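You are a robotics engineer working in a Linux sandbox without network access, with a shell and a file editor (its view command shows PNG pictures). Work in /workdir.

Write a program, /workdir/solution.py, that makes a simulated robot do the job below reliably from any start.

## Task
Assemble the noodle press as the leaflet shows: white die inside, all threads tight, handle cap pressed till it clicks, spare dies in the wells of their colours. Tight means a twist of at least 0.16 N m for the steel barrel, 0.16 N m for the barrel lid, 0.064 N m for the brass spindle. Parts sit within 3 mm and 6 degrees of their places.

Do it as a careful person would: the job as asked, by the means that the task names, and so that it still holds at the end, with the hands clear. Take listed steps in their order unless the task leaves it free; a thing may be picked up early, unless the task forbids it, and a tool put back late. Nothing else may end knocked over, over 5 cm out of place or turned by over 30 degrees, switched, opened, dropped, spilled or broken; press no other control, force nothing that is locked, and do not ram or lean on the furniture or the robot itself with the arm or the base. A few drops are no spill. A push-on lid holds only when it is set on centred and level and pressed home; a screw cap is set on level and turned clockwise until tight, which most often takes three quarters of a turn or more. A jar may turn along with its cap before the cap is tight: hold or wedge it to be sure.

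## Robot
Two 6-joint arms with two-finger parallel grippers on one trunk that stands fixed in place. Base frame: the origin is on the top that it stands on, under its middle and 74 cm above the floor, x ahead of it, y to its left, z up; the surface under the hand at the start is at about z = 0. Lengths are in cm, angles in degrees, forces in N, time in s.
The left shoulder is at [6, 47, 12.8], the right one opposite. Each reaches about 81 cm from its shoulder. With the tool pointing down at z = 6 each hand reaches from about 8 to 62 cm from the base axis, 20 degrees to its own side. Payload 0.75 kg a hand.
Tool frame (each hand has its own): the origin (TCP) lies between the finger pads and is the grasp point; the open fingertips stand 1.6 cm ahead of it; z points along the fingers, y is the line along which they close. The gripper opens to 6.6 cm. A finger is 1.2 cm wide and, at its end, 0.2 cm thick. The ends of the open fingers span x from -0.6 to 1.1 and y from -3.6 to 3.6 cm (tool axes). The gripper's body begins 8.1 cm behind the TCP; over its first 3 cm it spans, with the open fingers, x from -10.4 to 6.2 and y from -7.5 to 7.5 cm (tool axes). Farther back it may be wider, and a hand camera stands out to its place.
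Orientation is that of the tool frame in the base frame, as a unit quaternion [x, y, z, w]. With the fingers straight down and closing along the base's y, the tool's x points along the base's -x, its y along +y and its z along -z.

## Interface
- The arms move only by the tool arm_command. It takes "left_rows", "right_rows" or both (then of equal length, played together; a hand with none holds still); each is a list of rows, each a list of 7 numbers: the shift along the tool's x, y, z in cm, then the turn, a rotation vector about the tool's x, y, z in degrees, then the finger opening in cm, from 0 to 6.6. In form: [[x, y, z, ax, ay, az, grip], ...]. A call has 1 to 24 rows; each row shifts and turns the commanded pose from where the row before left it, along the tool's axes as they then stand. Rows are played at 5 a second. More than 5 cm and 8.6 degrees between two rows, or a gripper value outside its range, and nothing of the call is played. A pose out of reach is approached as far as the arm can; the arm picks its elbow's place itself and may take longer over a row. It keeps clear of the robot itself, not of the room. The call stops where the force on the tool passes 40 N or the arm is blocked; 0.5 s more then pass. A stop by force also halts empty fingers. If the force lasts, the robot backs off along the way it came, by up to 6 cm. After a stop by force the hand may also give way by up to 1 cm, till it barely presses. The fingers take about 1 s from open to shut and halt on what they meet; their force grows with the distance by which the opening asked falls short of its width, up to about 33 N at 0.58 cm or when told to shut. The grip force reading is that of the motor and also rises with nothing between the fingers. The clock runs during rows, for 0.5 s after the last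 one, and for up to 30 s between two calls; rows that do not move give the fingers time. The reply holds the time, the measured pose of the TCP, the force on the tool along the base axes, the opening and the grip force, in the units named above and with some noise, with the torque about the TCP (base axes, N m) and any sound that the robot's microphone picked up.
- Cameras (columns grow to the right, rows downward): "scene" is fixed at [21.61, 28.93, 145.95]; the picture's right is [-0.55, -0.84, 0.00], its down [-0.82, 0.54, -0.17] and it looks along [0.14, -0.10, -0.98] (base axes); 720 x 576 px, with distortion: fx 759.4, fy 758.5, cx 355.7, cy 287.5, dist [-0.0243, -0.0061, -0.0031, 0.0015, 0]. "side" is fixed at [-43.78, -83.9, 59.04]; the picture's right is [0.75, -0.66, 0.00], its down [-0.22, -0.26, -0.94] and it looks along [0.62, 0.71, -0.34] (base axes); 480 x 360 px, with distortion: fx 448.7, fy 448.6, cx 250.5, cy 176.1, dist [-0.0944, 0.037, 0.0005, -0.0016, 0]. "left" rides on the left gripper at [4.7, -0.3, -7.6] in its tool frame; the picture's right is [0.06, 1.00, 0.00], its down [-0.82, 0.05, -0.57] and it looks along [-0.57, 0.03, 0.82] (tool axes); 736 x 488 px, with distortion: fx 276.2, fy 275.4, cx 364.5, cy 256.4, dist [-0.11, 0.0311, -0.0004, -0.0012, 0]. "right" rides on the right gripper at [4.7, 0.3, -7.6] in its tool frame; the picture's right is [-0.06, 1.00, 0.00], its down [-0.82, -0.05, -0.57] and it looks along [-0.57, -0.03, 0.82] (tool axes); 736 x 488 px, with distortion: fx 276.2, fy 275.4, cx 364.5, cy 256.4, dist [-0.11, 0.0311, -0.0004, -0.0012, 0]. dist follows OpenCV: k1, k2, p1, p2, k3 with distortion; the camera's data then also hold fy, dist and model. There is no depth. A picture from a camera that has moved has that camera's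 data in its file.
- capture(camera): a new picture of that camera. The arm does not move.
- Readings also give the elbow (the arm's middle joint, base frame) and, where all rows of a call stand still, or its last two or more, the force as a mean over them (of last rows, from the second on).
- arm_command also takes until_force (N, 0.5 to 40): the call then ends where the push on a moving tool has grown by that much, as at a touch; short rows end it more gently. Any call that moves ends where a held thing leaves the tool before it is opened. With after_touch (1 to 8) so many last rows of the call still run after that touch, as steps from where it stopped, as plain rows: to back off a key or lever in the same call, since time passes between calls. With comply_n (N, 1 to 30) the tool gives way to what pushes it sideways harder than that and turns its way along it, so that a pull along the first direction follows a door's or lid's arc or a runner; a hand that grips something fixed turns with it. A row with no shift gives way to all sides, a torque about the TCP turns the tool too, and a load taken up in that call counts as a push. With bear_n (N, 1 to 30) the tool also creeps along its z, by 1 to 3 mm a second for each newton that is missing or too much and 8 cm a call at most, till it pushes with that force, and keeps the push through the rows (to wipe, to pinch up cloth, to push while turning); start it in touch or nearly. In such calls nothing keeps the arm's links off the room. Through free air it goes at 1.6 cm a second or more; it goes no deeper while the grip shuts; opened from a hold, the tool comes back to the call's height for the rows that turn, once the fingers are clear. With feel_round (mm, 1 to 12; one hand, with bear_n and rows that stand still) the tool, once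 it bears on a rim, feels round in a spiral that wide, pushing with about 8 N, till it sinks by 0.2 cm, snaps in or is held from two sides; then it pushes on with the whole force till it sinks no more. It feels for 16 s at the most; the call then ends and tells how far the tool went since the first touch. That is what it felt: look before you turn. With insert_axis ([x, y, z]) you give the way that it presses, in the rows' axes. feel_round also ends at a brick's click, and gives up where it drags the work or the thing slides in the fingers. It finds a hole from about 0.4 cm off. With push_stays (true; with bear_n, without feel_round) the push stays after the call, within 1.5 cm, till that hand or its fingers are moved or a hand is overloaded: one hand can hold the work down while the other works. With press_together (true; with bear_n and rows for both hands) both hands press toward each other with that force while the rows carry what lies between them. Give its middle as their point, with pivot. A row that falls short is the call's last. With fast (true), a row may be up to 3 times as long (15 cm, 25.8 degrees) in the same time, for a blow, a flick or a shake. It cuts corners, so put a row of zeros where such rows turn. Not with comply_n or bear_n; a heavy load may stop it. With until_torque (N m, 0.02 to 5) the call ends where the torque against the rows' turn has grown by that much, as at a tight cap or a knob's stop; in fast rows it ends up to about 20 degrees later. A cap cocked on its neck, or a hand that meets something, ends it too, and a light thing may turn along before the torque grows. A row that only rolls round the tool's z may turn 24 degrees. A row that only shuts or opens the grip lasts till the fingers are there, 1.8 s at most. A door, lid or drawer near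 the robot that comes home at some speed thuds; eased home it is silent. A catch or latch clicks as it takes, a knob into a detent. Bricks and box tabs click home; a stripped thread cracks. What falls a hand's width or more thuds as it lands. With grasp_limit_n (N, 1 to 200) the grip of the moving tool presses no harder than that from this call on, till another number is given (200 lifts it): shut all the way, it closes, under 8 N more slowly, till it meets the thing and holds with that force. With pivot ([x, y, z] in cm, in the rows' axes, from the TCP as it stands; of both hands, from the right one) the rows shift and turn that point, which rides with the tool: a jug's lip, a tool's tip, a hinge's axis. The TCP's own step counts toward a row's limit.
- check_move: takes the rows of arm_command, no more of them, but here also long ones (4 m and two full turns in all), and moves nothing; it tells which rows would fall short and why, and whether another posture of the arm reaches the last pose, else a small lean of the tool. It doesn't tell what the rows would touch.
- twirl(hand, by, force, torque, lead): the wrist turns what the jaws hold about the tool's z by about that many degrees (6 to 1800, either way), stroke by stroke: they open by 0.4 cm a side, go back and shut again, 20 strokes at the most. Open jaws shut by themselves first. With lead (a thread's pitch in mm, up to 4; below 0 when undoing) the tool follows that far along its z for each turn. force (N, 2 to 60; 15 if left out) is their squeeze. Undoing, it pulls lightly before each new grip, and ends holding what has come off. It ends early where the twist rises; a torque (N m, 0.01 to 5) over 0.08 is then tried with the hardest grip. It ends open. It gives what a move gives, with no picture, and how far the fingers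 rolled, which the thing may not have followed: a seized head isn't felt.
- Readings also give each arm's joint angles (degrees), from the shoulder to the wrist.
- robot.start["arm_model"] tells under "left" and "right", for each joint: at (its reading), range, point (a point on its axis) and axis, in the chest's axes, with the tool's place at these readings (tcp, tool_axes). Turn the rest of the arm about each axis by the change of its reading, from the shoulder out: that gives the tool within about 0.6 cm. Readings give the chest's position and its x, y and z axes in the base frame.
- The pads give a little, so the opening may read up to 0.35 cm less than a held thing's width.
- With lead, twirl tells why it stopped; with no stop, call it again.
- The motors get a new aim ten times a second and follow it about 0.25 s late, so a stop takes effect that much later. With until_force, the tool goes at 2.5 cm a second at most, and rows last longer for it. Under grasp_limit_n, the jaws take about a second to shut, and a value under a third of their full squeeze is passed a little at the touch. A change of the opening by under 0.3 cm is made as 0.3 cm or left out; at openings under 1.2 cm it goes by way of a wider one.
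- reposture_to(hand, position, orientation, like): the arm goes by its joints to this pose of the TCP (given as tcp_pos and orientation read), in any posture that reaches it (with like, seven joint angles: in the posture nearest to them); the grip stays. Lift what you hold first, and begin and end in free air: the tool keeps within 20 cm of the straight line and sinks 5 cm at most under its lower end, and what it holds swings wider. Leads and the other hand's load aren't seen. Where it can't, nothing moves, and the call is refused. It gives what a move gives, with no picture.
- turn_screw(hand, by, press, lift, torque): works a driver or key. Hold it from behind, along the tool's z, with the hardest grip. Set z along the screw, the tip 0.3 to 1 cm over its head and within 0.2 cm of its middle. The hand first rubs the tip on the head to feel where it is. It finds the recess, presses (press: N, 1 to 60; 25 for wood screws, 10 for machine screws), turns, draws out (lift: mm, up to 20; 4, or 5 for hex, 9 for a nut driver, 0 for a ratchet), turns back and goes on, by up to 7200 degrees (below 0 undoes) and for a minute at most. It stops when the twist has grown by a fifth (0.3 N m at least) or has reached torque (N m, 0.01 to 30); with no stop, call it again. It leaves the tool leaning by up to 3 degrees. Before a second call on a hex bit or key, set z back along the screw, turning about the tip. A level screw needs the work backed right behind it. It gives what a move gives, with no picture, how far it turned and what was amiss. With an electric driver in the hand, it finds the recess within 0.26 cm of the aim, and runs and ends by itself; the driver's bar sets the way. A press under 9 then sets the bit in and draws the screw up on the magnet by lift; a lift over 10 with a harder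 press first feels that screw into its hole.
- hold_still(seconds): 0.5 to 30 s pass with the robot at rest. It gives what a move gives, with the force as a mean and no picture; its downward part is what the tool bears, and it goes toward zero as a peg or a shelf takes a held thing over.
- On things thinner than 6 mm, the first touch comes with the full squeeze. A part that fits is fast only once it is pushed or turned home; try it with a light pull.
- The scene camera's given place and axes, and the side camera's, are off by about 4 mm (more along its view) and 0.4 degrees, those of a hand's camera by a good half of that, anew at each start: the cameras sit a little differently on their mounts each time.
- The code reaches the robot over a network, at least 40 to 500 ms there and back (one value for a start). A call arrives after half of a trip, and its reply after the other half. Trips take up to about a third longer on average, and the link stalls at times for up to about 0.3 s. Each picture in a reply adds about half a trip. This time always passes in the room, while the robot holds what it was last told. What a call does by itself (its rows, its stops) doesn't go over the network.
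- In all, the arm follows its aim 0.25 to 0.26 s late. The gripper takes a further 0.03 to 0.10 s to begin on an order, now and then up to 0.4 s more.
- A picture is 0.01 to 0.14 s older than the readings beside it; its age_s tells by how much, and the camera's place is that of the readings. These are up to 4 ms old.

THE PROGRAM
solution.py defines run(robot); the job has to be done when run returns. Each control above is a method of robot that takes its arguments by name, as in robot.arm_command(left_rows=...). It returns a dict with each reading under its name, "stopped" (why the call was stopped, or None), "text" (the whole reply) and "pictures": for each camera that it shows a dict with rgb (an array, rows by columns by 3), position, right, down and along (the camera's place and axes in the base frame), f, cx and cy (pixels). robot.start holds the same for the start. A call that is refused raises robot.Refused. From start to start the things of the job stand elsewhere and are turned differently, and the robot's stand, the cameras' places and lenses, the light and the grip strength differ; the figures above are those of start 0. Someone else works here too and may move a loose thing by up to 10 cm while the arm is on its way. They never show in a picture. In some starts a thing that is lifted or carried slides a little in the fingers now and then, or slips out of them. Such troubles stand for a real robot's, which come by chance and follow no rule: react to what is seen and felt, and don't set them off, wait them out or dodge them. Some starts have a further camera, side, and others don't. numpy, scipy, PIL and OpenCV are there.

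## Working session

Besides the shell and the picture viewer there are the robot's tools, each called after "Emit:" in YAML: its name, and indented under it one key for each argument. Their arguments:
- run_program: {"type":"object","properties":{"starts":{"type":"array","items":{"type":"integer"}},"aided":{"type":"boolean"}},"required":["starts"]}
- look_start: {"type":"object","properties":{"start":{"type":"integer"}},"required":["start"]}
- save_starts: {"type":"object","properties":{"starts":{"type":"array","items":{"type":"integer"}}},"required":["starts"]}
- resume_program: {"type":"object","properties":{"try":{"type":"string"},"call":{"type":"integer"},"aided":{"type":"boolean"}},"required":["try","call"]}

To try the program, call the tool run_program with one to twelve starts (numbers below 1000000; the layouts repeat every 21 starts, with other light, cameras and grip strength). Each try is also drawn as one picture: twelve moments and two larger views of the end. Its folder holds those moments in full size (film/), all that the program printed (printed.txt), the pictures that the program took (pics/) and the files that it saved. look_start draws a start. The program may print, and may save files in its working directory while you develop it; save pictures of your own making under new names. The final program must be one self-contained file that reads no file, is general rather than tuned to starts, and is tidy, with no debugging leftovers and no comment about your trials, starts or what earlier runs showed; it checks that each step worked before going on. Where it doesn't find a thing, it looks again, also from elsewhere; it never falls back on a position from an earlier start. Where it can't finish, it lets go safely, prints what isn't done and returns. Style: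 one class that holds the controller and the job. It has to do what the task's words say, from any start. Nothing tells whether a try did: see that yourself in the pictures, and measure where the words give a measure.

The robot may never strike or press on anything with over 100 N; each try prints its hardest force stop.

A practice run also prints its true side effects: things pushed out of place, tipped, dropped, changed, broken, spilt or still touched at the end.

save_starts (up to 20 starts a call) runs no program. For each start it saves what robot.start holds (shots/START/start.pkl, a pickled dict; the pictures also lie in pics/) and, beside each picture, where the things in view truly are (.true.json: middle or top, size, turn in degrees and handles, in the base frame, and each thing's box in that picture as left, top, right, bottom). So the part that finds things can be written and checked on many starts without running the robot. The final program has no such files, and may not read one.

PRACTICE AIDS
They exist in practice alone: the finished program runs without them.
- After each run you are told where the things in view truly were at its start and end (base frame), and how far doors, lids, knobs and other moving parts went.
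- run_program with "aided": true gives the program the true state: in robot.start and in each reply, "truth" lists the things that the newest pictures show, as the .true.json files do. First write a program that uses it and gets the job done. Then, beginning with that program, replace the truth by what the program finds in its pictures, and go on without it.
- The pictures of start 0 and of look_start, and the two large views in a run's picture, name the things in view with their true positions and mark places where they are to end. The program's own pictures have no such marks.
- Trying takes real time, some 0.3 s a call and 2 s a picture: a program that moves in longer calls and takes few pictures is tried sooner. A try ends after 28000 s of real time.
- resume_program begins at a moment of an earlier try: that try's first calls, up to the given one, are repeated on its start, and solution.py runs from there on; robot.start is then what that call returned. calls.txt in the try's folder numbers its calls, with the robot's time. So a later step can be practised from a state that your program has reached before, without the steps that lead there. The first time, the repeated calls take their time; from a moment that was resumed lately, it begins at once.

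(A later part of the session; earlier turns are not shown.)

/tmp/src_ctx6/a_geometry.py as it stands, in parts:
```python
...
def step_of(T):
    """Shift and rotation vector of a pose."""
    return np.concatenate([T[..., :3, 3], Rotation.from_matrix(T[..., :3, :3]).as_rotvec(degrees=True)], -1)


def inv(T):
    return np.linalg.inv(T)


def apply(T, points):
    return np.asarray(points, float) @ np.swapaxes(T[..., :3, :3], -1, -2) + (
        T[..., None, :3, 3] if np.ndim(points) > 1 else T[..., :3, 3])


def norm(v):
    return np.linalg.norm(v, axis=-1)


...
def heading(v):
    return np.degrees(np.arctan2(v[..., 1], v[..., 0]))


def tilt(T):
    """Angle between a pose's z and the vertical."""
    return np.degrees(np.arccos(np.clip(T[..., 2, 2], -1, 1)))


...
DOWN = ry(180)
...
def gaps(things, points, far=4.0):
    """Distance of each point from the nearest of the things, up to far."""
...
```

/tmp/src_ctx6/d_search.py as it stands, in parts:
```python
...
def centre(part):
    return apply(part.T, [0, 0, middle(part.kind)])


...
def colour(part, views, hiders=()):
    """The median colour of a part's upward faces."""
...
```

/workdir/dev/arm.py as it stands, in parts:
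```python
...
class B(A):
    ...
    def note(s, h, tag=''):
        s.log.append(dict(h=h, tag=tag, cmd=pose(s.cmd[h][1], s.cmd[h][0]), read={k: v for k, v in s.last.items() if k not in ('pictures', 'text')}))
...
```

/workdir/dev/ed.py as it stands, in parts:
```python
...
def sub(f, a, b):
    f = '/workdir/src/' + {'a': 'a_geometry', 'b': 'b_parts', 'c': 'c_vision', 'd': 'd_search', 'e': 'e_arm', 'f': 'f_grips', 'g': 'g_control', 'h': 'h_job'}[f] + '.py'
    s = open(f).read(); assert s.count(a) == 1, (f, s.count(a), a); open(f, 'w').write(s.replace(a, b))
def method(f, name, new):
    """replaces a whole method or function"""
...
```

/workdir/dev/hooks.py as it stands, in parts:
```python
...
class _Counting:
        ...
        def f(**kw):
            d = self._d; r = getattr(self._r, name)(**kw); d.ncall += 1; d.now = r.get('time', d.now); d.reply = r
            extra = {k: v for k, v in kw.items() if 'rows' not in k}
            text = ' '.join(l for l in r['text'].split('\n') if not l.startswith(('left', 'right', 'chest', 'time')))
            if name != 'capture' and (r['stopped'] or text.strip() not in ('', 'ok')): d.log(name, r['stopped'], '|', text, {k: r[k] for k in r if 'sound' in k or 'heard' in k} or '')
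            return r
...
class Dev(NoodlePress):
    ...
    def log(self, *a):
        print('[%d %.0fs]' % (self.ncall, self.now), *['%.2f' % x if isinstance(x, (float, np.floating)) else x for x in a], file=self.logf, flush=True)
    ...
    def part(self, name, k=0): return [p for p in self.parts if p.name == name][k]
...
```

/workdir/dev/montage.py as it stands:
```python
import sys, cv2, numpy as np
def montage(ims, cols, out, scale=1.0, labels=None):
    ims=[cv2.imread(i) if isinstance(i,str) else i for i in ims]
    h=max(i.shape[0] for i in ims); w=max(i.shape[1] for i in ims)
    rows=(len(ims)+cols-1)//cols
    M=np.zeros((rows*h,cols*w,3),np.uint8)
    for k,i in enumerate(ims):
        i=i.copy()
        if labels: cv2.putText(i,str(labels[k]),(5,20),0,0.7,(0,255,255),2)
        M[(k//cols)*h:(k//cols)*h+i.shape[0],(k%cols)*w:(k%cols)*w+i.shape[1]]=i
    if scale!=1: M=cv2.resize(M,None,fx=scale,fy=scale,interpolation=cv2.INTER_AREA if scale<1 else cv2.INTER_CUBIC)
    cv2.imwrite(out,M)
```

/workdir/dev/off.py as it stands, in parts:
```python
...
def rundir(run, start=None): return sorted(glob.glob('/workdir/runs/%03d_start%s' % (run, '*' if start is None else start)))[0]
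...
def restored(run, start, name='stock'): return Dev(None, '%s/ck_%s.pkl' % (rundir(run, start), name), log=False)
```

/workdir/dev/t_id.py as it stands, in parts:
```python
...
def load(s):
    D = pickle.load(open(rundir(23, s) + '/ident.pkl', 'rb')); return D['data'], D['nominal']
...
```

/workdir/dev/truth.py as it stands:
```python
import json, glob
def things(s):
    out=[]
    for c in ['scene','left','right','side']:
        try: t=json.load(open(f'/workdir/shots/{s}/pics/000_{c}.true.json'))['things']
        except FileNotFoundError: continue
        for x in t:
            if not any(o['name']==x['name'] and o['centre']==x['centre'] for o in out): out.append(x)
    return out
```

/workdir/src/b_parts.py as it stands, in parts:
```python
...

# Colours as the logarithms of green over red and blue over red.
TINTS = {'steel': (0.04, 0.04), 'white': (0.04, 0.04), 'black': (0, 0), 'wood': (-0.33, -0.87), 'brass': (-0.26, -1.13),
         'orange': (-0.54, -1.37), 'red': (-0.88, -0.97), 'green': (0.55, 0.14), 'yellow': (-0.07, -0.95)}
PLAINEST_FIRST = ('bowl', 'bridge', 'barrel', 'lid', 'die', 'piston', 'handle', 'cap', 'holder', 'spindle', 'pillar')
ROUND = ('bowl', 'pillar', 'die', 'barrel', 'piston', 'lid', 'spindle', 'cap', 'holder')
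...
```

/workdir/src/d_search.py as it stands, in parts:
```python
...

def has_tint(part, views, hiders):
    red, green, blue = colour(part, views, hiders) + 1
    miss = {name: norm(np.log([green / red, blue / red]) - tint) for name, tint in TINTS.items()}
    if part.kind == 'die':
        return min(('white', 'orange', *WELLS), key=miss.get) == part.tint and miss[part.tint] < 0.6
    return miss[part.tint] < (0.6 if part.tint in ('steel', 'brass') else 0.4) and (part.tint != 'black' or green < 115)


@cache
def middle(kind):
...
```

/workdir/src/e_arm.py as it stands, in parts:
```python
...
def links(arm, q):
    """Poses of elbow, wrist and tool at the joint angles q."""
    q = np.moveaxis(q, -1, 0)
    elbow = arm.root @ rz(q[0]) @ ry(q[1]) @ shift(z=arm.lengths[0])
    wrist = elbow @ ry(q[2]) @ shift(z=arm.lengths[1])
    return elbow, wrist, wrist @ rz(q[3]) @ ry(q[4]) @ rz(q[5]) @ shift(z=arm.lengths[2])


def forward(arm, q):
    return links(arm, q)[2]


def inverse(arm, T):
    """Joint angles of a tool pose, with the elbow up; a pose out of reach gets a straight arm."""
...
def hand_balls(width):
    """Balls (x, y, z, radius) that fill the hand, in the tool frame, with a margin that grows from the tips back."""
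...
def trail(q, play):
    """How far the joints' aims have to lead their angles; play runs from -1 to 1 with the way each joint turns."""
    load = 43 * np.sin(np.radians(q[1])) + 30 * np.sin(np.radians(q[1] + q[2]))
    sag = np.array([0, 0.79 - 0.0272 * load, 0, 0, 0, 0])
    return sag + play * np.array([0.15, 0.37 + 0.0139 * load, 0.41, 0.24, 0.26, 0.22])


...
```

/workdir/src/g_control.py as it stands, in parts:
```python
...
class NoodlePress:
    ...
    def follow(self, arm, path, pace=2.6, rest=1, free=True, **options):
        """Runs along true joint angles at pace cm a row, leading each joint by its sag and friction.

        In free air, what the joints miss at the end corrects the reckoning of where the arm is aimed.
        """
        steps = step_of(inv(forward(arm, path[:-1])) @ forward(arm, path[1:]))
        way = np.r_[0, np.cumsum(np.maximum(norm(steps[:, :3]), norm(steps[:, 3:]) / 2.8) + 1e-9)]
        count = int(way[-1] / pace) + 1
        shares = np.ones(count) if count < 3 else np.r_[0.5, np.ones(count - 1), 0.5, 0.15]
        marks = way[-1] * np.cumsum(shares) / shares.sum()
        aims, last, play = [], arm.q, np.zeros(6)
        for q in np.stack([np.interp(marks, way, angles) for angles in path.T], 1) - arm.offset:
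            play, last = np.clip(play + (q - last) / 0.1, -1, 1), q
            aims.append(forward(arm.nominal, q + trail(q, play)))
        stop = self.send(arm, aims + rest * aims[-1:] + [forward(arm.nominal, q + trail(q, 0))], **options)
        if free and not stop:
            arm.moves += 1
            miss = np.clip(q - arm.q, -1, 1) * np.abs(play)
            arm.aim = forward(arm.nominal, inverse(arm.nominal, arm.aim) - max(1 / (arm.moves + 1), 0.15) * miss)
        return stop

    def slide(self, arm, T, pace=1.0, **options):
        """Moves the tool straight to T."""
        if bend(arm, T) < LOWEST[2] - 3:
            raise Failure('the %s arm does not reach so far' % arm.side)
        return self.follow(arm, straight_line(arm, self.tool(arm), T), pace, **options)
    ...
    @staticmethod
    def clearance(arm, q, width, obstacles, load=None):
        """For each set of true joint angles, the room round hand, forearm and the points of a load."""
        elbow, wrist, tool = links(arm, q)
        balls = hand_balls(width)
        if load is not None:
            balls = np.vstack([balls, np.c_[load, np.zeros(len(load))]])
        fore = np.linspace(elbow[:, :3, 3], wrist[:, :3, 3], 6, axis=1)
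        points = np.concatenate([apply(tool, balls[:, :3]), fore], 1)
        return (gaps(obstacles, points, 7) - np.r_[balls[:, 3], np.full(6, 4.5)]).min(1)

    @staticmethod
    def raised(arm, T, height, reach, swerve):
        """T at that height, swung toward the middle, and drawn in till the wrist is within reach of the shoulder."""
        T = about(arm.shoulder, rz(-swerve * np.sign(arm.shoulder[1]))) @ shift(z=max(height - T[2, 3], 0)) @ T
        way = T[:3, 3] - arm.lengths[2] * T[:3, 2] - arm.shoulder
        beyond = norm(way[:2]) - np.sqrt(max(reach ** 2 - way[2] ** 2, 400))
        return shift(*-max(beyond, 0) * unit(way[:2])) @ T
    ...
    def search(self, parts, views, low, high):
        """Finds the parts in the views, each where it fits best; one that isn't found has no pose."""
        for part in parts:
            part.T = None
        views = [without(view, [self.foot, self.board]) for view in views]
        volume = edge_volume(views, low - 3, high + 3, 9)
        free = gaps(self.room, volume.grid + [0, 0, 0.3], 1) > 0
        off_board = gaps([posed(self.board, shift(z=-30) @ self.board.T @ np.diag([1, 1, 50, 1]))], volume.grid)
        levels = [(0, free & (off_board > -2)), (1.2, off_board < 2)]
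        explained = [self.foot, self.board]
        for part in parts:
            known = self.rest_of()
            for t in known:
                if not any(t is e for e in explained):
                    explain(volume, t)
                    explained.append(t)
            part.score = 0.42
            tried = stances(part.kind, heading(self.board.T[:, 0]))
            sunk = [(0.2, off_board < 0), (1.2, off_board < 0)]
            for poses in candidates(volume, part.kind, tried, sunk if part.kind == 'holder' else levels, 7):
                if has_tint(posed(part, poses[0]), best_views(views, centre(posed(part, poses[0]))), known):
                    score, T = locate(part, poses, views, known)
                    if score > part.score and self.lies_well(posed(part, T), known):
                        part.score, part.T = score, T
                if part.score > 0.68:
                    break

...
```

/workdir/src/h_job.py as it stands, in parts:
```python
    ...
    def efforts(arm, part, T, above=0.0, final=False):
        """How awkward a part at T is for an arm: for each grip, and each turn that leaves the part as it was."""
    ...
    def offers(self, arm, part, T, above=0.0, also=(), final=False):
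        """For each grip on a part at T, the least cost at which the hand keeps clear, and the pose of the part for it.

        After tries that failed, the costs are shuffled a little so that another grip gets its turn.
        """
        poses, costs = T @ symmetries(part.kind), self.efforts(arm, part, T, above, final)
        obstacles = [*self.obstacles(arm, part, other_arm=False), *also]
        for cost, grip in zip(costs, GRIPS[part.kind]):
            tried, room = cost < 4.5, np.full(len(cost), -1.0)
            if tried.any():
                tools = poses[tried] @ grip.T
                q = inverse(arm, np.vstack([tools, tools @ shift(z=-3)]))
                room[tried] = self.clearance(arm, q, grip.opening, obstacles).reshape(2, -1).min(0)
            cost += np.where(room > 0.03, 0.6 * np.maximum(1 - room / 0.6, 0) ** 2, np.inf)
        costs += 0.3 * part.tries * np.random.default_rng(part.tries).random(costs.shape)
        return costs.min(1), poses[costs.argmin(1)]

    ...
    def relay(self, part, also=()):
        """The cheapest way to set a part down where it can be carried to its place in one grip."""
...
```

```bash
cd /workdir && cat src/a_geometry.py src/c_vision.py; cat dev/hooks.py dev/full.py dev/ed.py dev/build.py dev/off.py
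```

```text
"""Assembles the noodle press with two soft arms, guided by their hand cameras.

Lengths are in cm and angles in degrees.  A pose is a 4 x 4 matrix in the base frame.
"""
from functools import cache
from itertools import product
from types import SimpleNamespace as Record

import cv2
import numpy as np
from scipy.optimize import least_squares
from scipy.spatial.transform import Rotation


# ---------------------------------------------------------------- poses

def turn(axis, angle):
    """Pose, or stack of poses, turned about the x (0), y (1) or z (2) axis."""
    a = np.radians(angle)
    i, j = (axis + 1) % 3, (axis + 2) % 3
    T = np.tile(np.eye(4), np.shape(a) + (1, 1))
    T[..., i, i] = T[..., j, j] = np.cos(a)
    T[..., j, i], T[..., i, j] = np.sin(a), -np.sin(a)
    return T


def rx(angle):
    return turn(0, angle)


def ry(angle):
    return turn(1, angle)


def rz(angle):
    return turn(2, angle)


def shift(x=0.0, y=0.0, z=0.0):
    T = np.eye(4)
    T[:3, 3] = x, y, z
    return T


def nudge(step):
    """Pose of a shift and a rotation vector."""
    T = shift(*step[:3])
    T[:3, :3] = cv2.Rodrigues(np.radians(np.array(step[3:], float)))[0]
    return T


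def step_of(T):
    """Shift and rotation vector of a pose."""
    return np.concatenate([T[..., :3, 3], Rotation.from_matrix(T[..., :3, :3]).as_rotvec(degrees=True)], -1)


def inv(T):
    return np.linalg.inv(T)


def apply(T, points):
    return np.asarray(points, float) @ np.swapaxes(T[..., :3, :3], -1, -2) + (
        T[..., None, :3, 3] if np.ndim(points) > 1 else T[..., :3, 3])


def norm(v):
    return np.linalg.norm(v, axis=-1)


def unit(v):
    return v / (norm(v)[..., None] + 1e-12)


def wrap(angle, period=360):
    return (angle + period / 2) % period - period / 2


def heading(v):
    return np.degrees(np.arctan2(v[..., 1], v[..., 0]))


def tilt(T):
    """Angle between a pose's z and the vertical."""
    return np.degrees(np.arccos(np.clip(T[..., 2, 2], -1, 1)))


def about(point, T):
    """The motion T, carried out about a point with the base's axes."""
    return shift(*point) @ T @ shift(*-np.asarray(point))


def between(A, B, share):
    """Pose that far along the straight way from A to B."""
    return A @ nudge(share * step_of(inv(A) @ B))


DOWN = ry(180)


# ---------------------------------------------------------------- solids

def lathe(outline, at=np.eye(4), mute=()):
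    """Solid of revolution; its (r, z) outline runs counter-clockwise.  Muted corners show no edge."""
    a = np.array(outline, float)
    b = np.roll(a, -1, 0)
    along = unit(b - a)
    normal = np.stack([along[:, 1], -along[:, 0]], 1)
    shown = a[:, 0] > 0
    shown[list(mute)] = False
    middle = (a[:, 1].min() + a[:, 1].max()) / 2
    return Record(at=at, back=inv(at), a=a, b=b, normal=normal, shown=shown, real=a[:, 0] + b[:, 0] > 0,
                  sharp=(normal * np.roll(normal, 1, 0)).sum(1) < 0.9, centre=np.array([0, 0, middle]),
                  radius=np.hypot(a[:, 0], a[:, 1] - middle).max(),
                  edges=lathe_edges, hides=lathe_hides, gap=lathe_gap, corners=lathe_corners)


def lathe_edges(s, eye, step):
    points, ways, outs = [np.zeros((0, 3))], [np.zeros((0, 3))], [np.zeros((0, 3))]
    for i in np.flatnonzero(s.shown):
        r, z = s.a[i]
        count = int(np.clip(2 * np.pi * r / step, 10, 120))
        angle = (np.arange(count) + 0.37 * i) * 2 * np.pi / count
        c, n, one = np.cos(angle), np.sin(angle), np.ones(count)
        to_eye = np.stack([eye[0] * c + eye[1] * n - r, (eye[2] - z) * one], 1)
        before, after = to_eye @ s.normal[i - 1] > 0, to_eye @ s.normal[i] > 0
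        keep = before | after if s.sharp[i] else before != after
        out = unit(s.normal[i - 1] + s.normal[i])
        points.append(np.stack([r * c, r * n, z * one], 1)[keep])
        ways.append(np.stack([-n, c, 0 * one], 1)[keep])
        outs.append(np.stack([out[0] * c, out[0] * n, out[1] * one], 1)[keep])
    for a, b, out in zip(s.a, s.b, s.normal):
        count = int(norm(b - a) / step + 0.7)
        if out[0] < 0.05 or not count:
            continue
        c = (a[0] - out[1] * (eye[2] - a[1]) / out[0]) / (norm(eye[:2]) + 1e-9)
        for side in (-1, 1) if abs(c) < 1 else ():
            angle = np.arctan2(eye[1], eye[0]) + side * np.arccos(c)
            plane = np.array([[np.cos(angle), np.sin(angle), 0], [0, 0, 1]])
            points.append((a + np.outer((np.arange(count) + 0.5) / count, b - a)) @ plane)
            ways.append(np.tile(unit(b - a) @ plane, (count, 1)))
            outs.append(np.tile(out @ plane, (count, 1)))
    return np.vstack(points), np.vstack(ways), np.vstack(outs)


def lathe_hides(s, points, eye):
    (x, y, z), (dx, dy, dz) = points.T[:, :, None], (eye - points).T[:, :, None]
    a, b = s.a[s.real], s.b[s.real]
    flat = np.abs(a[:, 1] - b[:, 1]) < 1e-6
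    with np.errstate(all='ignore'):
        t = (a[flat, 1] - z) / dz
        r = np.hypot(x + t * dx, y + t * dy)
        hit = ((t > 0) & (t < 1) & ((r - a[flat, 0]) * (r - b[flat, 0]) <= 0)).any(1)
        a, b = a[~flat], b[~flat]
        slope = (b[:, 0] - a[:, 0]) / (b[:, 1] - a[:, 1])
        r, dr = a[:, 0] + slope * (z - a[:, 1]), slope * dz
        square, linear = dx * dx + dy * dy - dr * dr, x * dx + y * dy - r * dr
        root = np.sqrt(linear ** 2 - square * (x * x + y * y - r * r))
        for t in ((-linear - root) / square, (-linear + root) / square):
            hit |= ((t > 0) & (t < 1) & ((z + t * dz - a[:, 1]) * (z + t * dz - b[:, 1]) <= 0)).any(1)
    return hit


def lathe_gap(s, points):
    a, way = s.a[s.real], (s.b - s.a)[s.real]
    d = np.stack([norm(points[:, :2]), points[:, 2]], 1)[:, None] - a
    gap = norm(d - np.clip((d * way).sum(2) / (way * way).sum(1), 0, 1)[..., None] * way).min(1)
    crossed = ((d[..., 1] < 0) != (d[..., 1] < way[:, 1])) & (
        (d[..., 0] * way[:, 1] - d[..., 1] * way[:, 0]) * way[:, 1] < 0)
    return np.where(crossed.sum(1) % 2, -gap, gap)


def lathe_corners(s):
    rings = [apply(rz(np.arange(0, 360, 45 if r < 1.4 else 18)), [r, 0, z]) for r, z in s.a if r > 0]
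    return np.vstack(rings)


def prism(polygon, low, high, at=np.eye(4), mute=(), floor=True):
    """Convex prism over a counter-clockwise polygon.  Muted sides show no edge."""
    a = np.array(polygon, float)
    b = np.roll(a, -1, 0)
    along = unit(b - a)
    normal = np.stack([along[:, 1], -along[:, 0], 0 * along[:, 0]], 1)
    shown = np.ones(len(a), bool)
    shown[list(mute)] = False
    return Record(at=at, back=inv(at), a=a, b=b, z=(low, high), shown=shown, floor=floor,
                  planes=np.vstack([normal, [[0, 0, -1], [0, 0, 1]]]),
                  offsets=np.r_[(normal[:, :2] * a).sum(1), -low, high],
                  centre=np.r_[a.mean(0), (low + high) / 2],
                  radius=np.hypot(norm(a - a.mean(0)).max(), (high - low) / 2),
                  edges=prism_edges, hides=prism_hides, gap=prism_gap, corners=prism_corners)


def prism_edges(s, eye, step):
    front = s.planes @ eye > s.offsets
    lines = []
    for i in np.flatnonzero(s.shown):
        for cap in (-2, -1) if s.floor else (-1,):
            if front[i] or front[cap]:
                lines.append((np.r_[s.a[i], s.z[cap]], np.r_[s.b[i], s.z[cap]], s.planes[i] + s.planes[cap]))
        j = (i - 1) % len(s.a)
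        if s.shown[j] and (front[i] != front[j] or front[i] and s.planes[i] @ s.planes[j] < 0.7):
            lines.append((np.r_[s.a[i], s.z[0]], np.r_[s.a[i], s.z[1]], s.planes[i] + s.planes[j]))
    a, b, out = np.reshape(lines, (-1, 3, 3)).transpose(1, 0, 2)
    counts = (norm(b - a) / step + 0.6).astype(int)
    line = np.repeat(np.arange(len(a)), counts)
    share = (np.arange(len(line)) - (np.cumsum(counts) - counts)[line] + 0.5) / counts[line]
    return a[line] + share[:, None] * (b - a)[line], unit(b - a)[line], unit(out)[line]


def prism_hides(s, points, eye):
    gap, rate = s.offsets - points @ s.planes.T, (eye - points) @ s.planes.T
    t = gap / np.where(np.abs(rate) < 1e-9, 1e-9, rate)
    return np.where(rate < -1e-9, t, 0).max(1, initial=0) < np.where(rate >= -1e-9, t, 1).min(1, initial=1)


def prism_gap(s, points):
    return (points @ s.planes.T - s.offsets).max(1)


def prism_corners(s):
    return np.array([np.r_[corner, z] for corner in s.a for z in s.z])


def rectangle(x0, x1, y0, y1, radius=0):
    corners = (x1 - radius, y1 - radius), (x0 + radius, y1 - radius), (x0 + radius, y0 + radius), (x1 - radius, y0 + radius)
    return [(x + radius * np.cos(a), y + radius * np.sin(a)) for k, (x, y) in enumerate(corners)
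            for a in np.radians(90 * k + np.linspace(0, 90, 5 if radius else 1))]


def hexagon(radius):
    return [(radius * np.cos(a), radius * np.sin(a)) for a in np.radians(np.arange(30, 390, 60))]


def posed(thing, T):
    """The thing as it would be at the pose T."""
    return Record(**{**vars(thing), 'T': T})


def corners(thing):
    """Points on a thing's corners and rims, in its own frame."""
    return np.vstack([apply(s.at, s.corners(s)) for s in thing.shape])


def gaps(things, points, far=4.0):
    """Distance of each point from the nearest of the things, up to far."""
    flat = points.reshape(-1, 3)
    gap = np.full(len(flat), float(far))
    for thing in things:
        for s in thing.shape:
            centre = apply(thing.T @ s.at, s.centre)
            near = np.flatnonzero(((flat - centre) ** 2).sum(1) < (s.radius + far) ** 2)
            if len(near):
                gap[near] = np.minimum(gap[near], s.gap(s, apply(s.back @ inv(thing.T), flat[near])))
    return gap.reshape(points.shape[:-1])


def hidden(things, points, eye):
    """Which points lie behind any of the things, as seen from eye."""
    out = np.zeros(len(points), bool)
    way = eye - points
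    length = (way * way).sum(1)
    for thing in things:
        for s in thing.shape:
            to_centre = apply(thing.T @ s.at, s.centre) - points
            share = np.clip((to_centre * way).sum(1) / length, 0, 1)
            near = np.flatnonzero((norm(share[:, None] * way - to_centre) < s.radius) & ~out)
            if len(near):
                back = s.back @ inv(thing.T)
                out[near] = s.hides(s, apply(back, points[near]), apply(back, eye))
    return out


def edges(thing, eye, step):
    """Points on the edges of a thing that face eye, their directions, and points just off the surface."""
    found = []
    for s in thing.shape:
        T = thing.T @ s.at
        points, ways, outs = s.edges(s, apply(inv(T), eye), step)
        points = apply(T, points)
        found.append((points, ways @ T[:3, :3].T, points + 0.02 * outs @ T[:3, :3].T + 0.05 * unit(eye - points)))
    return [np.vstack(column) for column in zip(*found)]


# ---------------------------------------------------------------- pictures

def make_view(picture):
    u, _, vt = np.linalg.svd(np.array([picture['right'], picture['down'], picture['along']], float).T)
    T = shift(*picture['position'])
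    T[:3, :3] = u @ vt
    image = cv2.GaussianBlur(picture['rgb'].astype(np.float32), (0, 0), 0.6)
    return Record(T=T, image=image, free=np.ones(image.shape[:2], np.uint8),
                  focal=np.array([picture['f'], picture.get('fy', picture['f'])]),
                  centre=np.array([picture['cx'], picture['cy']]),
                  lens=np.array(picture.get('dist', np.zeros(5)), float))


def pixels(view, points):
    """Where points of the base frame show in a view."""
    local = apply(inv(view.T), points)
    depth = np.maximum(local[..., 2], 1e-3)
    x, y = local[..., 0] / depth, local[..., 1] / depth
    k1, k2, p1, p2, k3 = view.lens
    r2 = np.minimum(x * x + y * y, 9)
    gain = 1 + r2 * (k1 + r2 * (k2 + r2 * k3))
    return np.stack([x * gain + 2 * p1 * x * y + p2 * (r2 + 2 * x * x),
                     y * gain + p1 * (r2 + 2 * y * y) + 2 * p2 * x * y], -1) * view.focal + view.centre


def shown(view, uv):
    """Which pixels lie in the picture and off the fingers."""
    size = np.array(view.free.shape[::-1])
    at = np.clip(uv, 0, size - 1).round().astype(int)
    return ((uv > 3) & (uv < size - 4)).all(-1) & (view.free[at[..., 1], at[..., 0]] > 0)


def worth(view, points):
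    """How well a view shows things that stand at these points: 1 from near and above, 0 not at all."""
    way = view.T[:3, 3] - points
    near = np.clip((48 - norm(way)) / 18, 0, 1)
    steep = np.clip((unit(way)[..., 2] - 0.55) / 0.25, 0, 1)
    return near * steep * shown(view, pixels(view, points)) * shown(view, pixels(view, points + [0, 0, 4]))


def sample(image, uv):
    return cv2.remap(image, np.clip(uv, -1e4, 1e4).astype(np.float32), None, cv2.INTER_CUBIC,
                     borderMode=cv2.BORDER_REPLICATE)


def outline(view, things, hiders=(), spacing=4):
    """The edge points of things that a view shows, with their pixels and the edges' normals there."""
    eye = view.T[:3, 3]
    found = [edges(t, eye, spacing * norm(t.T[:3, 3] - eye) / view.focal[0]) for t in things]
    points, ways, off = (np.vstack(column) for column in zip(*found))
    uv = pixels(view, points)
    keep = shown(view, uv)
    keep[keep] = ~hidden([*things, *hiders], off[keep], eye)
    along = unit(pixels(view, points[keep] + 0.01 * ways[keep]) - uv[keep])
    return points[keep], uv[keep], np.stack([-along[:, 1], along[:, 0]], 1)


def edge_peaks(view, uv, normals, reach):
    """Offsets and strengths of the clearest picture edges along each normal."""
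    offsets = np.arange(-reach - 1, reach + 1.1, 0.5)
    line = uv[:, None] + offsets[:, None] * normals[:, None]
    side = (normals[:, ::-1] * [1.2, -1.2])[:, None]
    left, middle, right = (sample(view.image, line + k * side) for k in (-1, 0, 1))
    mean = (left + middle + right) / 3
    across = np.sqrt(((mean[:, 2:] - mean[:, :-2]) ** 2).mean(2))
    along = np.sqrt(((right - left)[:, 2:-2] ** 2).mean(2)) / 2.4
    a, b, c = across[:, :-2], across[:, 1:-1], across[:, 2:]
    peak = (b > a) & (b >= c)
    where = np.where(peak, offsets[2:-2] + 0.25 * (a - c) / np.minimum(a - 2 * b + c, -1e-6), 0)
    contrast = np.maximum(b - 1.5 * along, 0) / (2 + 0.03 * mean[:, 2:-2].mean(2))
    strength = peak * contrast ** 2 / (1 + contrast ** 2) * (1 + 0.15 * np.log1p(contrast))
    best = np.argsort(-strength, 1)[:, :4]
    return np.take_along_axis(where, best, 1), np.take_along_axis(strength, best, 1)


def match(where, strength, expected, blur):
    """For each model edge, the offset of the picture edge near it and the trust in that."""
    weight = strength * np.exp(-0.5 * ((where - expected[:, None]) / blur) ** 2)
    total = weight.sum(1)
    return (weight * where).sum(1) / (total + 1e-9), total / (total + 0.15)


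def fit(things, views, frame, spread, hiders=(), blurs=(4, 2.5, 1.5, 1, 0.7), start=np.zeros(6)):
    """Moves things as one till their edges lie on those of the views.

    spread tells how far they may be off, as a shift and a turn in frame.  The result holds the
    motion, the share of edges that were matched, their count and the fit's information matrix.
    """
    prior = np.diag(1 / np.array(spread, float) ** 2)
    step, axes = np.array(start, float), frame[:3, :3]
    for blur in blurs:
        motion = frame @ nudge(step) @ inv(frame)
        moved = [posed(t, motion @ t.T) for t in things]
        rows = []
        for view in views:
            points, uv, normals = outline(view, moved, hiders)
            if len(points):
                slope = np.stack([((pixels(view, points + 1e-3 * a) - uv) * normals).sum(1) for a in axes.T], 1) / 1e-3
                lever = apply(inv(frame), points) - step[:3]
                rows.append((np.hstack([slope, np.radians(np.cross(lever, slope))]),
                             *edge_peaks(view, uv, normals, int(2.5 * blur + 1))))
        if not rows:
            return Record(motion=np.eye(4), step=step, score=0, count=0, information=prior)
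        slopes, where, strength = (np.vstack(column) for column in zip(*rows))
        change = np.zeros(6)
        for _ in range(6):
            offset, trust = match(where, strength, slopes @ change, blur)
            weighted = slopes.T * trust / (2 * blur) ** 2
            change = np.linalg.solve(weighted @ slopes + prior, weighted @ offset - prior @ step)
        step = step + change
    trust = match(where, strength, slopes @ change, 0.8)[1]
    return Record(motion=frame @ nudge(step) @ inv(frame), step=step, score=trust.mean(), count=len(trust),
                  information=weighted @ slopes + prior)


def edge_field(image):
    """Per pixel, the direction of the edge through it (doubled, as a vector) times its clearness."""
    gx, gy = (cv2.Sobel(image, cv2.CV_32F, *order, scale=0.125) for order in ((1, 0), (0, 1)))
    field = np.stack([(gx * gx - gy * gy).mean(2), (2 * gx * gy).mean(2)], -1)
    return field / ((gx * gx + gy * gy).mean(2) + (2 + 0.03 * image.mean(2)) ** 2)[..., None]


def aim_view(view, things, reach):
    """Turns a view whose direction is up to reach pixels off, so that it meets the things' edges."""
    field = cv2.GaussianBlur(edge_field(view.image) * view.free[..., None], (0, 0), 2)
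    field = np.pad(field, ((reach, reach), (reach, reach), (0, 0)))
    best = -np.inf
    for roll in np.arange(-8, 8.1, 2):
        _, uv, normals = outline(posed(view, view.T @ rz(roll)), things, spacing=6)
        votes = np.zeros((2 * reach + 1, 2 * reach + 1), np.float32)
        for (u, v), (c, s) in zip(uv.round().astype(int), normals):
            votes += field[v:v + 2 * reach + 1, u:u + 2 * reach + 1] @ np.float32([c * c - s * s, 2 * c * s])
        if len(uv) and votes.max() > best:
            best, seen = votes.max(), (roll, uv.mean(0), np.unravel_index(votes.argmax(), votes.shape))
    if best > -np.inf:
        roll, middle, (v, u) = seen
        was, now = (unit(np.r_[(p - view.centre) / view.focal, 1]) for p in (middle, middle + [u - reach, v - reach]))
        view.T = view.T @ rz(roll) @ nudge(np.r_[0, 0, 0, np.degrees(np.cross(now, was))])


def largest_patch(mask):
    """The convex hull of the largest patch in a mask."""
    mask = cv2.morphologyEx(np.uint8(mask), cv2.MORPH_OPEN, np.ones((3, 3)))
    hull = np.zeros_like(mask)
    patches = cv2.findContours(mask, cv2.RETR_EXTERNAL, cv2.CHAIN_APPROX_SIMPLE)[0]
    if patches:
        cv2.fillConvexPoly(hull, cv2.convexHull(max(patches, key=cv2.contourArea)), 1)
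    return hull > 0


# ======== development hooks (not part of the final program)
import os as _os, pickle as _pickle, time as _time, types as _types, traceback as _tb
np.set_printoptions(linewidth=200, suppress=True, precision=2)
def _plain(a): return Record(**{k: v for k, v in vars(a).items() if k not in ('base', 'held', 'lens')})
class _Out(_pickle.Pickler):
    def persistent_id(self, o):
        if isinstance(o, _types.FunctionType) and globals().get(o.__name__) is o: return ('f', o.__name__)
        for k, v in SHAPES.items():
            if o is v: return ('s', k)
        if isinstance(o, np.ndarray) and o.ndim == 3 and o.shape[0] > 400 and o.shape[2] == 3: return ('i', cv2.imencode('.jpg', np.clip(o, 0, 255).astype(np.uint8), [cv2.IMWRITE_JPEG_QUALITY, 97])[1].tobytes())
        if isinstance(o, np.ndarray) and o.shape == (488, 736): return ('m', cv2.imencode('.png', o)[1].tobytes())
class _In(_pickle.Unpickler):
    def persistent_load(self, p):
        if p[0] == 'i': return cv2.imdecode(np.frombuffer(p[1], np.uint8), 1).astype(np.float32)
        if p[0] == 'm': return cv2.imdecode(np.frombuffer(p[1], np.uint8), 0)
        return globals()[p[1]] if p[0] == 'f' else SHAPES[p[1]]
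class _Counting:
    def __init__(self, robot, d): self._r, self._d, self.start, self.Refused = robot, d, robot.start, getattr(robot, 'Refused', Exception)
    def __getattr__(self, name):
        def f(**kw):
            d = self._d; r = getattr(self._r, name)(**kw); d.ncall += 1; d.now = r.get('time', d.now); d.reply = r
            extra = {k: v for k, v in kw.items() if 'rows' not in k}
            text = ' '.join(l for l in r['text'].split('\n') if not l.startswith(('left', 'right', 'chest', 'time')))
            if name != 'capture' and (r['stopped'] or text.strip() not in ('', 'ok')): d.log(name, r['stopped'], '|', text, {k: r[k] for k in r if 'sound' in k or 'heard' in k} or '')
            return r
        return f
class Dev(NoodlePress):
    SKIP = ('robot', 'logf', 'moves', 'reply', 't0')
    def __init__(self, robot, restore=None, log=True):
        self.moves = []; self.nview = 0; self.ncall = 0; self.tag = ''; self.now = 0; self.t0 = _time.time(); self.logf = None
        if log:
            _os.makedirs('obs', exist_ok=True); self.logf = open('log.txt', 'w')
        if restore:
            self.__dict__.update(_In(open(restore, 'rb')).load()); self.robot = robot and _Counting(robot, self)
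            for arm in self.arms: arm.moves = getattr(arm, 'moves', 0)
            for p in self.parts: p.tries = getattr(p, 'tries', 0)
            if robot:
                for arm in self.arms: self.read(arm, robot.start)
        else: super().__init__(_Counting(robot, self))
    def log(self, *a):
        print('[%d %.0fs]' % (self.ncall, self.now), *['%.2f' % x if isinstance(x, (float, np.floating)) else x for x in a], file=self.logf, flush=True)
    note = log
    def save(self, name, views=False):
        state = {k: v for k, v in vars(self).items() if k not in self.SKIP}
        if not views: state.update(views=[], sights=[Record(**{**vars(s), 'view': None}) for s in self.sights])
        _Out(open('ck_%s.pkl' % name, 'wb')).dump(state); self.log('CHECKPOINT', name)
    def follow(self, arm, path, *a, **kw):
        stop = super().follow(arm, path, *a, **kw)
        self.moves.append(dict(side=arm.side, call=self.ncall, goal=path[-1] - arm.offset, start=path[0] - arm.offset, q=arm.q, aim=inverse(arm.nominal, arm.aim), stop=stop, kw=kw, force=arm.force, held=arm.held and arm.held.name))
        return stop
    def look(self, arm):
        v = super().look(arm)
        pic = dict(self.reply['pictures'][arm.side]); pic['rgb'] = cv2.imencode('.png', pic['rgb'])[1]
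        _pickle.dump(dict(pic=pic, side=arm.side, T=v.T, q=v.q, width=arm.width, tool=self.tool(arm), tag=self.tag, call=self.ncall, held=arm.held and arm.held.name, hold=arm.hold,
                          free=cv2.imencode('.png', v.free)[1], things=[(t.name, t.kind, t.T) for t in self.things], truth=self.reply.get('truth')), open('obs/%03d.pkl' % self.nview, 'wb'))
        if self.tag: self.log('view', self.nview)
        v.number = self.nview; self.nview += 1
        return v
    def dump(self):
        _pickle.dump(dict(moves=self.moves, arms=[_plain(a) for a in self.arms], foot=self.foot and self.foot.T,
                          sights=[(s.arm.side, s.q, s.weight, s.seen) for s in self.sights]), open('obs/end.pkl', 'wb'))
    def mount(self, part):
        self.save('%d' % self.ncall); self.log('MOUNT', part.name); super().mount(part)
    def recover(self):
        self.save('%d' % self.ncall); self.log('RECOVER'); super().recover()
    def get_bearings(self):
        if self.foot.T is None:
            super().get_bearings(); self.save('%d' % self.ncall)
            self.log('STOCK', '; '.join('%s %.2f' % (t.name, t.score) + (' MISSING' if t.T is None else '') for t in self.things[2:]), '| ', self.left.offset, self.right.offset)
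    def part(self, name, k=0): return [p for p in self.parts if p.name == name][k]
    def truth(self, name):
        for t in (self.reply.get('truth') or {}).get('things', []) if isinstance(self.reply.get('truth'), dict) else (self.reply.get('truth') or []):
            if name.split()[-1] in t['name'] and name.split()[0] in t['name']: self.log('truth', t['name'], t['centre'], t['yaw'], t['tilt'])
    def feel(self, arm, most, step=0.25):
        T0 = self.tool(arm)
        for k in range(1, int(most / step) + 1):
            T = shift(z=-k * step) @ T0; self.slide(arm, T, rest=1, free=False); lag = (self.tool(arm) - T)[2, 3]
            if lag > 0.2: break
        self.log('felt', k, lag, step_of(inv(self.foot.T) @ (arm.held.T if arm.held else self.tool(arm))), arm.force, arm.width)
    def adopt(self, arm, grip=None):
        T = arm.aim = forward(arm.nominal, arm.q + trail(arm.q, 0)); arm.moves = 0
        if grip is not None: arm.grip = grip
        self.call(arm, 'reposture_to', hand=arm.side, position=list(T[:3, 3]), orientation=list(Rotation.from_matrix(T[:3, :3]).as_quat()), like=[float(x) for x in getattr(self, 'reply', self.robot.start)[arm.side + '_joint angles']])
def run(robot):
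    d = Dev(robot); d.tag = 'job'
    try: d.assemble()
    except Exception: d.log(_tb.format_exc()); print('CRASH')
    finally:
        d.dump(); print('real %.0f robot %.0f calls %d' % (_time.time() - d.t0, d.now, d.ncall))
import re
def sub(f, a, b):
    f = '/workdir/src/' + {'a': 'a_geometry', 'b': 'b_parts', 'c': 'c_vision', 'd': 'd_search', 'e': 'e_arm', 'f': 'f_grips', 'g': 'g_control', 'h': 'h_job'}[f] + '.py'
    s = open(f).read(); assert s.count(a) == 1, (f, s.count(a), a); open(f, 'w').write(s.replace(a, b))
def method(f, name, new):
    """replaces a whole method or function"""
    f = '/workdir/src/' + {'a': 'a_geometry', 'b': 'b_parts', 'c': 'c_vision', 'd': 'd_search', 'e': 'e_arm', 'f': 'f_grips', 'g': 'g_control', 'h': 'h_job'}[f] + '.py'
    L = open(f).read().split('\n'); i = next(k for k, l in enumerate(L) if re.match(r'(    )?def %s\(' % name, l)); ind = len(L[i]) - len(L[i].lstrip())
    j = i + 1
    while j < len(L) and (not L[j].strip() or len(L[j]) - len(L[j].lstrip()) > ind): j += 1
    while not L[j - 1].strip(): j -= 1
    if new is None:
        while j < len(L) - 1 and not L[j].strip(): j += 1
    open(f, 'w').write('\n'.join(L[:i] + ([] if new is None else new.strip('\n').split('\n')) + L[j:]))
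"""build.py [dev-script]: joins src/*.py (and, for development, the hooks and a script) into solution.py"""
import sys, glob
src = ''.join(open(f).read() for f in sorted(glob.glob('/workdir/src/*.py')))
if len(sys.argv) > 1:
    src += open('/workdir/dev/hooks.py').read() + open(sys.argv[1]).read()
open('/workdir/solution.py', 'w').write(src)
compile(src, 'solution.py', 'exec')
"""offline helpers: the sources plus loading of logged views"""
import glob, pickle, sys, time
exec(''.join(open(f).read() for f in sorted(glob.glob('/workdir/src/*.py')) + ['/workdir/dev/hooks.py']))
sys.path.insert(0, '/workdir/dev')
from montage import montage
np.set_printoptions(linewidth=200, suppress=True, precision=2)
def rundir(run, start=None): return sorted(glob.glob('/workdir/runs/%03d_start%s' % (run, '*' if start is None else start)))[0]
def obs(d, k):
    o = pickle.load(open('%s/obs/%03d.pkl' % (d, k), 'rb')); o['pic']['rgb'] = cv2.imdecode(o['pic']['rgb'], 1)
    v = make_view(o['pic']); v.T = o['T']; v.free = cv2.imdecode(o['free'], 0); v.o = Record(**o); v.rgb = o['pic']['rgb']; v.number = k; v.q = o['q']
    return v
def allobs(d, tag=None):
    out = []
    for f in sorted(glob.glob(d + '/obs/[0-9][0-9][0-9].pkl')):
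        if tag is None or pickle.load(open(f, 'rb'))['tag'].startswith(tag): out.append(obs(d, int(f[-7:-4])))
    return out
def end(d): return pickle.load(open(d + '/obs/end.pkl', 'rb'))
def known(v, *names): return [thing(k, T, n) for n, k, T in v.o.things if T is not None and (not names or n in names or k in names)]
def draw(v, things=(), hiders=(), box=None, size=None, mask=True, gain=1.0, spacing=4):
    img = np.clip(v.rgb[:, :, ::-1] * gain, 0, 255).astype(np.uint8).copy()
    if mask: cv2.drawContours(img, cv2.findContours(1 - v.free, cv2.RETR_LIST, cv2.CHAIN_APPROX_SIMPLE)[0], -1, (255, 0, 255), 1)
    uv = outline(v, things, hiders, spacing)[1] if things else np.zeros((0, 2))
    A = np.eye(3)[:2]
    if size:
        if box is None: box = (*(uv.min(0) + uv.max(0)) / 2, np.ptp(uv, axis=0).max() * 0.65 + 6) if len(uv) else (368, 244, 368)
        z = size / 2 / box[2]; A = np.array([[z, 0, size / 2 - z * box[0]], [0, z, size / 2 - z * box[1]]])
        img = cv2.warpAffine(img, A, (size, size), flags=cv2.INTER_CUBIC)
    for u in uv @ A[:, :2].T + A[:, 2]: cv2.circle(img, tuple((u * 16).round().astype(int).tolist()), 13, (0, 255, 0), -1, cv2.LINE_AA, 4)
    return img
def restored(run, start, name='stock'): return Dev(None, '%s/ck_%s.pkl' % (rundir(run, start), name), log=False)
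```

```bash
cd /workdir && cp -r src /tmp/src_ctx7 && cd dev && cat > /tmp/e1.py <<'EOF'
from ed import *
method('g', 'clearance', '''
    def clearance(arm, q, width, obstacles, load=None):
        """For each set of true joint angles, the room round hand, forearm and the points of a load.

        The robot keeps the hand, where it reads it, off the arm's own base, so that counts as well.
        """
        elbow, wrist, tool = links(arm, q)
        balls = hand_balls(width)
        read = apply(forward(arm.nominal, q - arm.offset), balls[:, :3]) - [*arm.shoulder[:2], 0]
        off_base = np.maximum(norm(read[..., :2]) - 11.7, read[..., 2] - 8.5) - balls[:, 3]
        if load is not None:
            balls = np.vstack([balls, np.c_[load, np.zeros(len(load))]])
        fore = np.linspace(elbow[:, :3, 3], wrist[:, :3, 3], 6, axis=1)
        points = np.concatenate([apply(tool, balls[:, :3]), fore], 1)
        return np.hstack([gaps(obstacles, points, 7) - np.r_[balls[:, 3], np.full(6, 4.5)], off_base]).min(1)
''')
sub('g', '''        if free and not stop:
            arm.moves += 1
            miss = np.clip(q - arm.q, -1, 1) * np.abs(play)
            arm.aim = forward(arm.nominal, inverse(arm.nominal, arm.aim) - max(1 / (arm.moves + 1), 0.15) * miss)
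        return stop
''', '''        if free and not stop:
            arm.moves += 1
            miss = np.clip(q - arm.q, -1, 1) * np.abs(play)
            arm.aim = forward(arm.nominal, inverse(arm.nominal, arm.aim) - max(1 / (arm.moves + 1), 0.15) * miss)
            error = step_of(inv(forward(arm.nominal, q)) @ forward(arm.nominal, arm.q))
            if norm(error[:3]) > 1.5 or norm(error[3:]) > 2.2:
                self.note('RESYNC', error)
                arm.aim, arm.moves = forward(arm.nominal, arm.q + trail(arm.q, 0)), 0
        return stop
''')
sub('b', '''# Colours as the logarithms of green over red and blue over red.
TINTS = {'steel': (0.04, 0.04), 'white': (0.04, 0.04), 'black': (0, 0), 'wood': (-0.33, -0.87), 'brass': (-0.26, -1.13),
         'orange': (-0.54, -1.37), 'red': (-0.88, -0.97), 'green': (0.55, 0.14), 'yellow': (-0.07, -0.95)}
''', '''# The range of each colour's hue, and the most saturation that each grey shows.
HUES = {'red': (-60, -31), 'wood': (-33, -9), 'orange': (-32, -14), 'brass': (-25, -2), 'yellow': (-14, 8), 'green': (60, 135)}
GREYS = {'steel': 0.6, 'white': 0.35, 'black': 0.4}
''')
method('d', 'has_tint', '''
def has_tint(part, views, hiders):
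    """Whether a part at its pose shows its own colour in the views."""
    red, green, blue = colour(part, views, hiders) + 1
    chroma = np.log([red / blue, green / red])
    if part.tint in GREYS:
        return norm(chroma) < GREYS[part.tint] and (part.tint != 'black' or green < 115)
    return norm(chroma) > 0.3 and HUES[part.tint][0] < heading(chroma) < HUES[part.tint][1]
''')
EOF
python3 /tmp/e1.py 2>&1 || PYTHONPATH=. python3 /tmp/e1.py; grep -n "TINTS" ../src/*.py *.py | head; cat t_col.py | head -40; cat t_all.py
```

```text
Traceback (most recent call last):
  File "/tmp/e1.py", line 1, in <module>
    from ed import *
ModuleNotFoundError: No module named 'ed'
exec(open("/workdir/dev/off.py").read())
C={}
for D in sorted(glob.glob('/workdir/runs/02[56]_start*')+glob.glob('/workdir/runs/022_start[01]')):
    run,s=int(D.split('/')[-1][:3]),D.split('start')[-1]
    if run==25 and s in '578': continue
    ck=min(int(f.split('_')[-1][:-4]) for f in glob.glob(D+'/ck_*.pkl')); d=restored(run,s,ck); V=[]
    for f in sorted(glob.glob(D+'/obs/[0-9][0-9][0-9].pkl')):
        v=obs(D,int(f[-7:-4]))
        if v.o.call>ck: break
        v.arm=d.left if v.o.side=='left' else d.right; v.T=d.camera(v.arm,v.q); V.append(v)
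    for p in d.things[2:]:
        if p.T is None: continue
        for side in d.arms:
            B=best_views([v for v in V if v.arm is side],centre(p))
            if len(B)>=2:
                c=colour(p,B,[d.foot,d.board])+1; C.setdefault(p.name,[]).append([*np.log(c[1:]/c[0]),c[1]])
pickle.dump(C,open('/workdir/out/colours.pkl','wb'))
for k,v in C.items():
    v=np.array(v); h=np.degrees(np.arctan2(v[:,0],-v[:,1])); r=norm(v[:,:2])
    print('%-10s %2d g %.2f..%.2f b %.2f..%.2f G %3.0f..%3.0f hue %.0f..%.0f sat %.2f..%.2f'%(k,len(v),v[:,0].min(),v[:,0].max(),v[:,1].min(),v[:,1].max(),v[:,2].min(),v[:,2].max(),h.min(),h.max(),r.min(),r.max()))
"""t_all.py RUN starts..: first search offline against the truth"""
exec(open("/workdir/dev/off.py").read())
import truth
run=int(sys.argv[1])
for s in sys.argv[2:]:
    D=rundir(run,s); ck=min(int(f.split('_')[-1][:-4]) for f in glob.glob(D+'/ck_*.pkl')); d=restored(run,s,ck); V=[]
    for f in sorted(glob.glob(D+'/obs/[0-9][0-9][0-9].pkl')):
        v=obs(D,int(f[-7:-4]))
        if v.o.call>ck: break
        v.arm=d.left if v.o.side=='left' else d.right; v.T=d.camera(v.arm,v.q); V.append(v)
    t=time.time(); d.search([t for kind in PLAINEST_FIRST for t in d.things if t.kind == kind],V,*(d.board.T[:2,3]+np.outer([-1,1],[24,43])))
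    T=truth.things(int(s)%21); out=[]
    for p in d.things[2:]:
        if p.T is None: out.append(p.name+' MISSING'); continue
        if p.kind=='holder': out.append('h%.2f'%p.score); continue
        e=min(norm(centre(p)-x['centre']) for x in T if all(w in x['name'] for w in p.name.split()))
        if e>0.6 or p.score<0.6: out.append('%s %.2f e%.1f'%(p.name,p.score,e))
    print(s,'%.0fs'%(time.time()-t),'; '.join(out),flush=True)
```

```bash
cd /workdir/dev && python3 -c "
import pickle,numpy as np
C=pickle.load(open('/workdir/out/colours.pkl','rb'))
for k,v in C.items():
    v=np.array(v); h=np.degrees(np.arctan2(v[:,0],-v[:,1])); r=np.linalg.norm(v[:,:2],axis=1)
    print('%-10s %2d G %3.0f..%3.0f hue %.0f..%.0f sat %.2f..%.2f'%(k,len(v),v[:,2].min(),v[:,2].max(),h.min(),h.max(),r.min(),r.max()))
"; timeout 560 python3 t_all.py 26 11 8 16 5 13
```

```text
bowl       17 G 113..176 hue -9..150 sat 0.03..0.22
pillar     37 G  95..165 hue -25..154 sat 0.02..0.26
bridge     17 G 108..171 hue 2..154 sat 0.03..0.22
white die  18 G 125..221 hue -46..145 sat 0.01..0.15
barrel     18 G  84..148 hue -90..160 sat 0.02..0.21
piston     17 G  74..131 hue -24..-20 sat 1.22..1.66
lid        23 G 138..236 hue -18..163 sat 0.01..0.14
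spindle    21 G  85..132 hue -15..-11 sat 0.70..1.25
handle     18 G 100..218 hue -33..158 sat 0.02..0.15
cap        24 G  37.. 84 hue -165..163 sat 0.01..0.24
red die    25 G  50..165 hue -45..-39 sat 0.35..1.81
green die  25 G 101..207 hue 90..111 sat 0.46..0.77
yellow die 21 G 143..234 hue -9..-3 sat 0.80..1.34
holder     56 G  76..149 hue -24..-18 sat 0.52..0.86
11 22s pillar 0.60 e0.6; pillar 0.57 e0.4; bridge 0.72 e0.6; spindle 0.51 e0.5; h0.77; h0.70; h0.63
8 21s pillar 0.59 e0.6; pillar 0.58 e0.6; lid 0.81 e0.6; spindle MISSING; handle 0.73 e0.7; red die 0.85 e0.7; yellow die 0.84 e0.6; h0.71; h0.78; h0.65
16 20s bowl 0.77 e0.9; pillar 0.65 e0.9; pillar 0.58 e0.9; bridge 0.78 e0.9; white die 0.86 e0.9; barrel 0.76 e0.9; piston 0.74 e0.9; lid 0.77 e1.0; spindle 0.61 e1.0; handle 0.78 e1.0; cap 0.77 e0.9; red die 0.82 e0.9; green die 0.84 e0.9; yellow die 0.81 e0.9; h0.73; h0.78; h0.66
5 19s pillar 0.55 e0.4; pillar 0.54 e0.3; spindle 0.48 e0.5; h0.75; h0.68; h0.65
13 19s pillar 0.60 e0.7; pillar 0.56 e0.4; spindle 0.53 e0.4; red die 0.79 e0.6; h0.75; h0.63; holder MISSING
```

```bash
cd /workdir/dev && ls ../runs/026_start8/ck_* | tr '\n' ' ' | sed 's#../runs/026_start8/##g'; cat > /tmp/h8.py <<'EOF'
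exec(open("/workdir/dev/off.py").read())
import os
cks=sorted(int(f.split('_')[-1][:-4]) for f in glob.glob(rundir(26,8)+'/ck_*.pkl'))
d=restored(26,8,cks[-1]); h=d.part('handle'); h.tries=0
print(cks[-1], centre(h), tilt(h.T), heading(h.T[:,0]), d.board.T[:3,3], heading(d.board.T[:,0]))
for arm in d.arms:
    print(arm.side, d.efforts(arm,h,h.T).min(1)[:8], d.offers(arm,h,h.T)[0])
t=time.time(); r=d.relay(h); print(r.cost, time.time()-t)
if np.isfinite(r.cost): print(r.arm.side, step_of(r.grip.T), r.goal[:3,3], tilt(r.start@r.grip.T@DOWN))
EOF
python3 /tmp/h8.py
```

```text
ck_112.pkl ck_132.pkl ck_150.pkl ck_179.pkl ck_205.pkl ck_235.pkl ck_257.pkl ck_334.pkl ck_367.pkl ck_472.pkl ck_656.pkl ck_662.pkl ck_675.pkl ck_683.pkl ck_697.pkl ck_704.pkl ck_717.pkl ck_725.pkl ck_739.pkl ck_747.pkl ck_761.pkl ck_768.pkl ck_781.pkl 781 [ 45.21 -30.28   0.56] 0.22568148708948413 174.6081967259052 [33.99  8.48 -0.  ] -0.08900311591222462
left [inf inf inf inf inf inf inf inf] [inf inf inf inf inf inf inf inf inf inf inf inf inf inf inf inf inf inf inf inf inf inf inf inf inf inf inf inf inf inf inf inf inf inf inf inf inf inf inf inf inf inf]
right [0.   0.95 0.14 0.05 0.14 0.43 1.21 0.52] [inf inf inf inf inf inf inf inf inf inf inf inf inf inf inf inf inf inf inf inf inf inf inf inf inf inf inf inf inf inf inf inf inf inf inf inf inf inf inf inf inf inf]
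inf 0.17985987663269043
```

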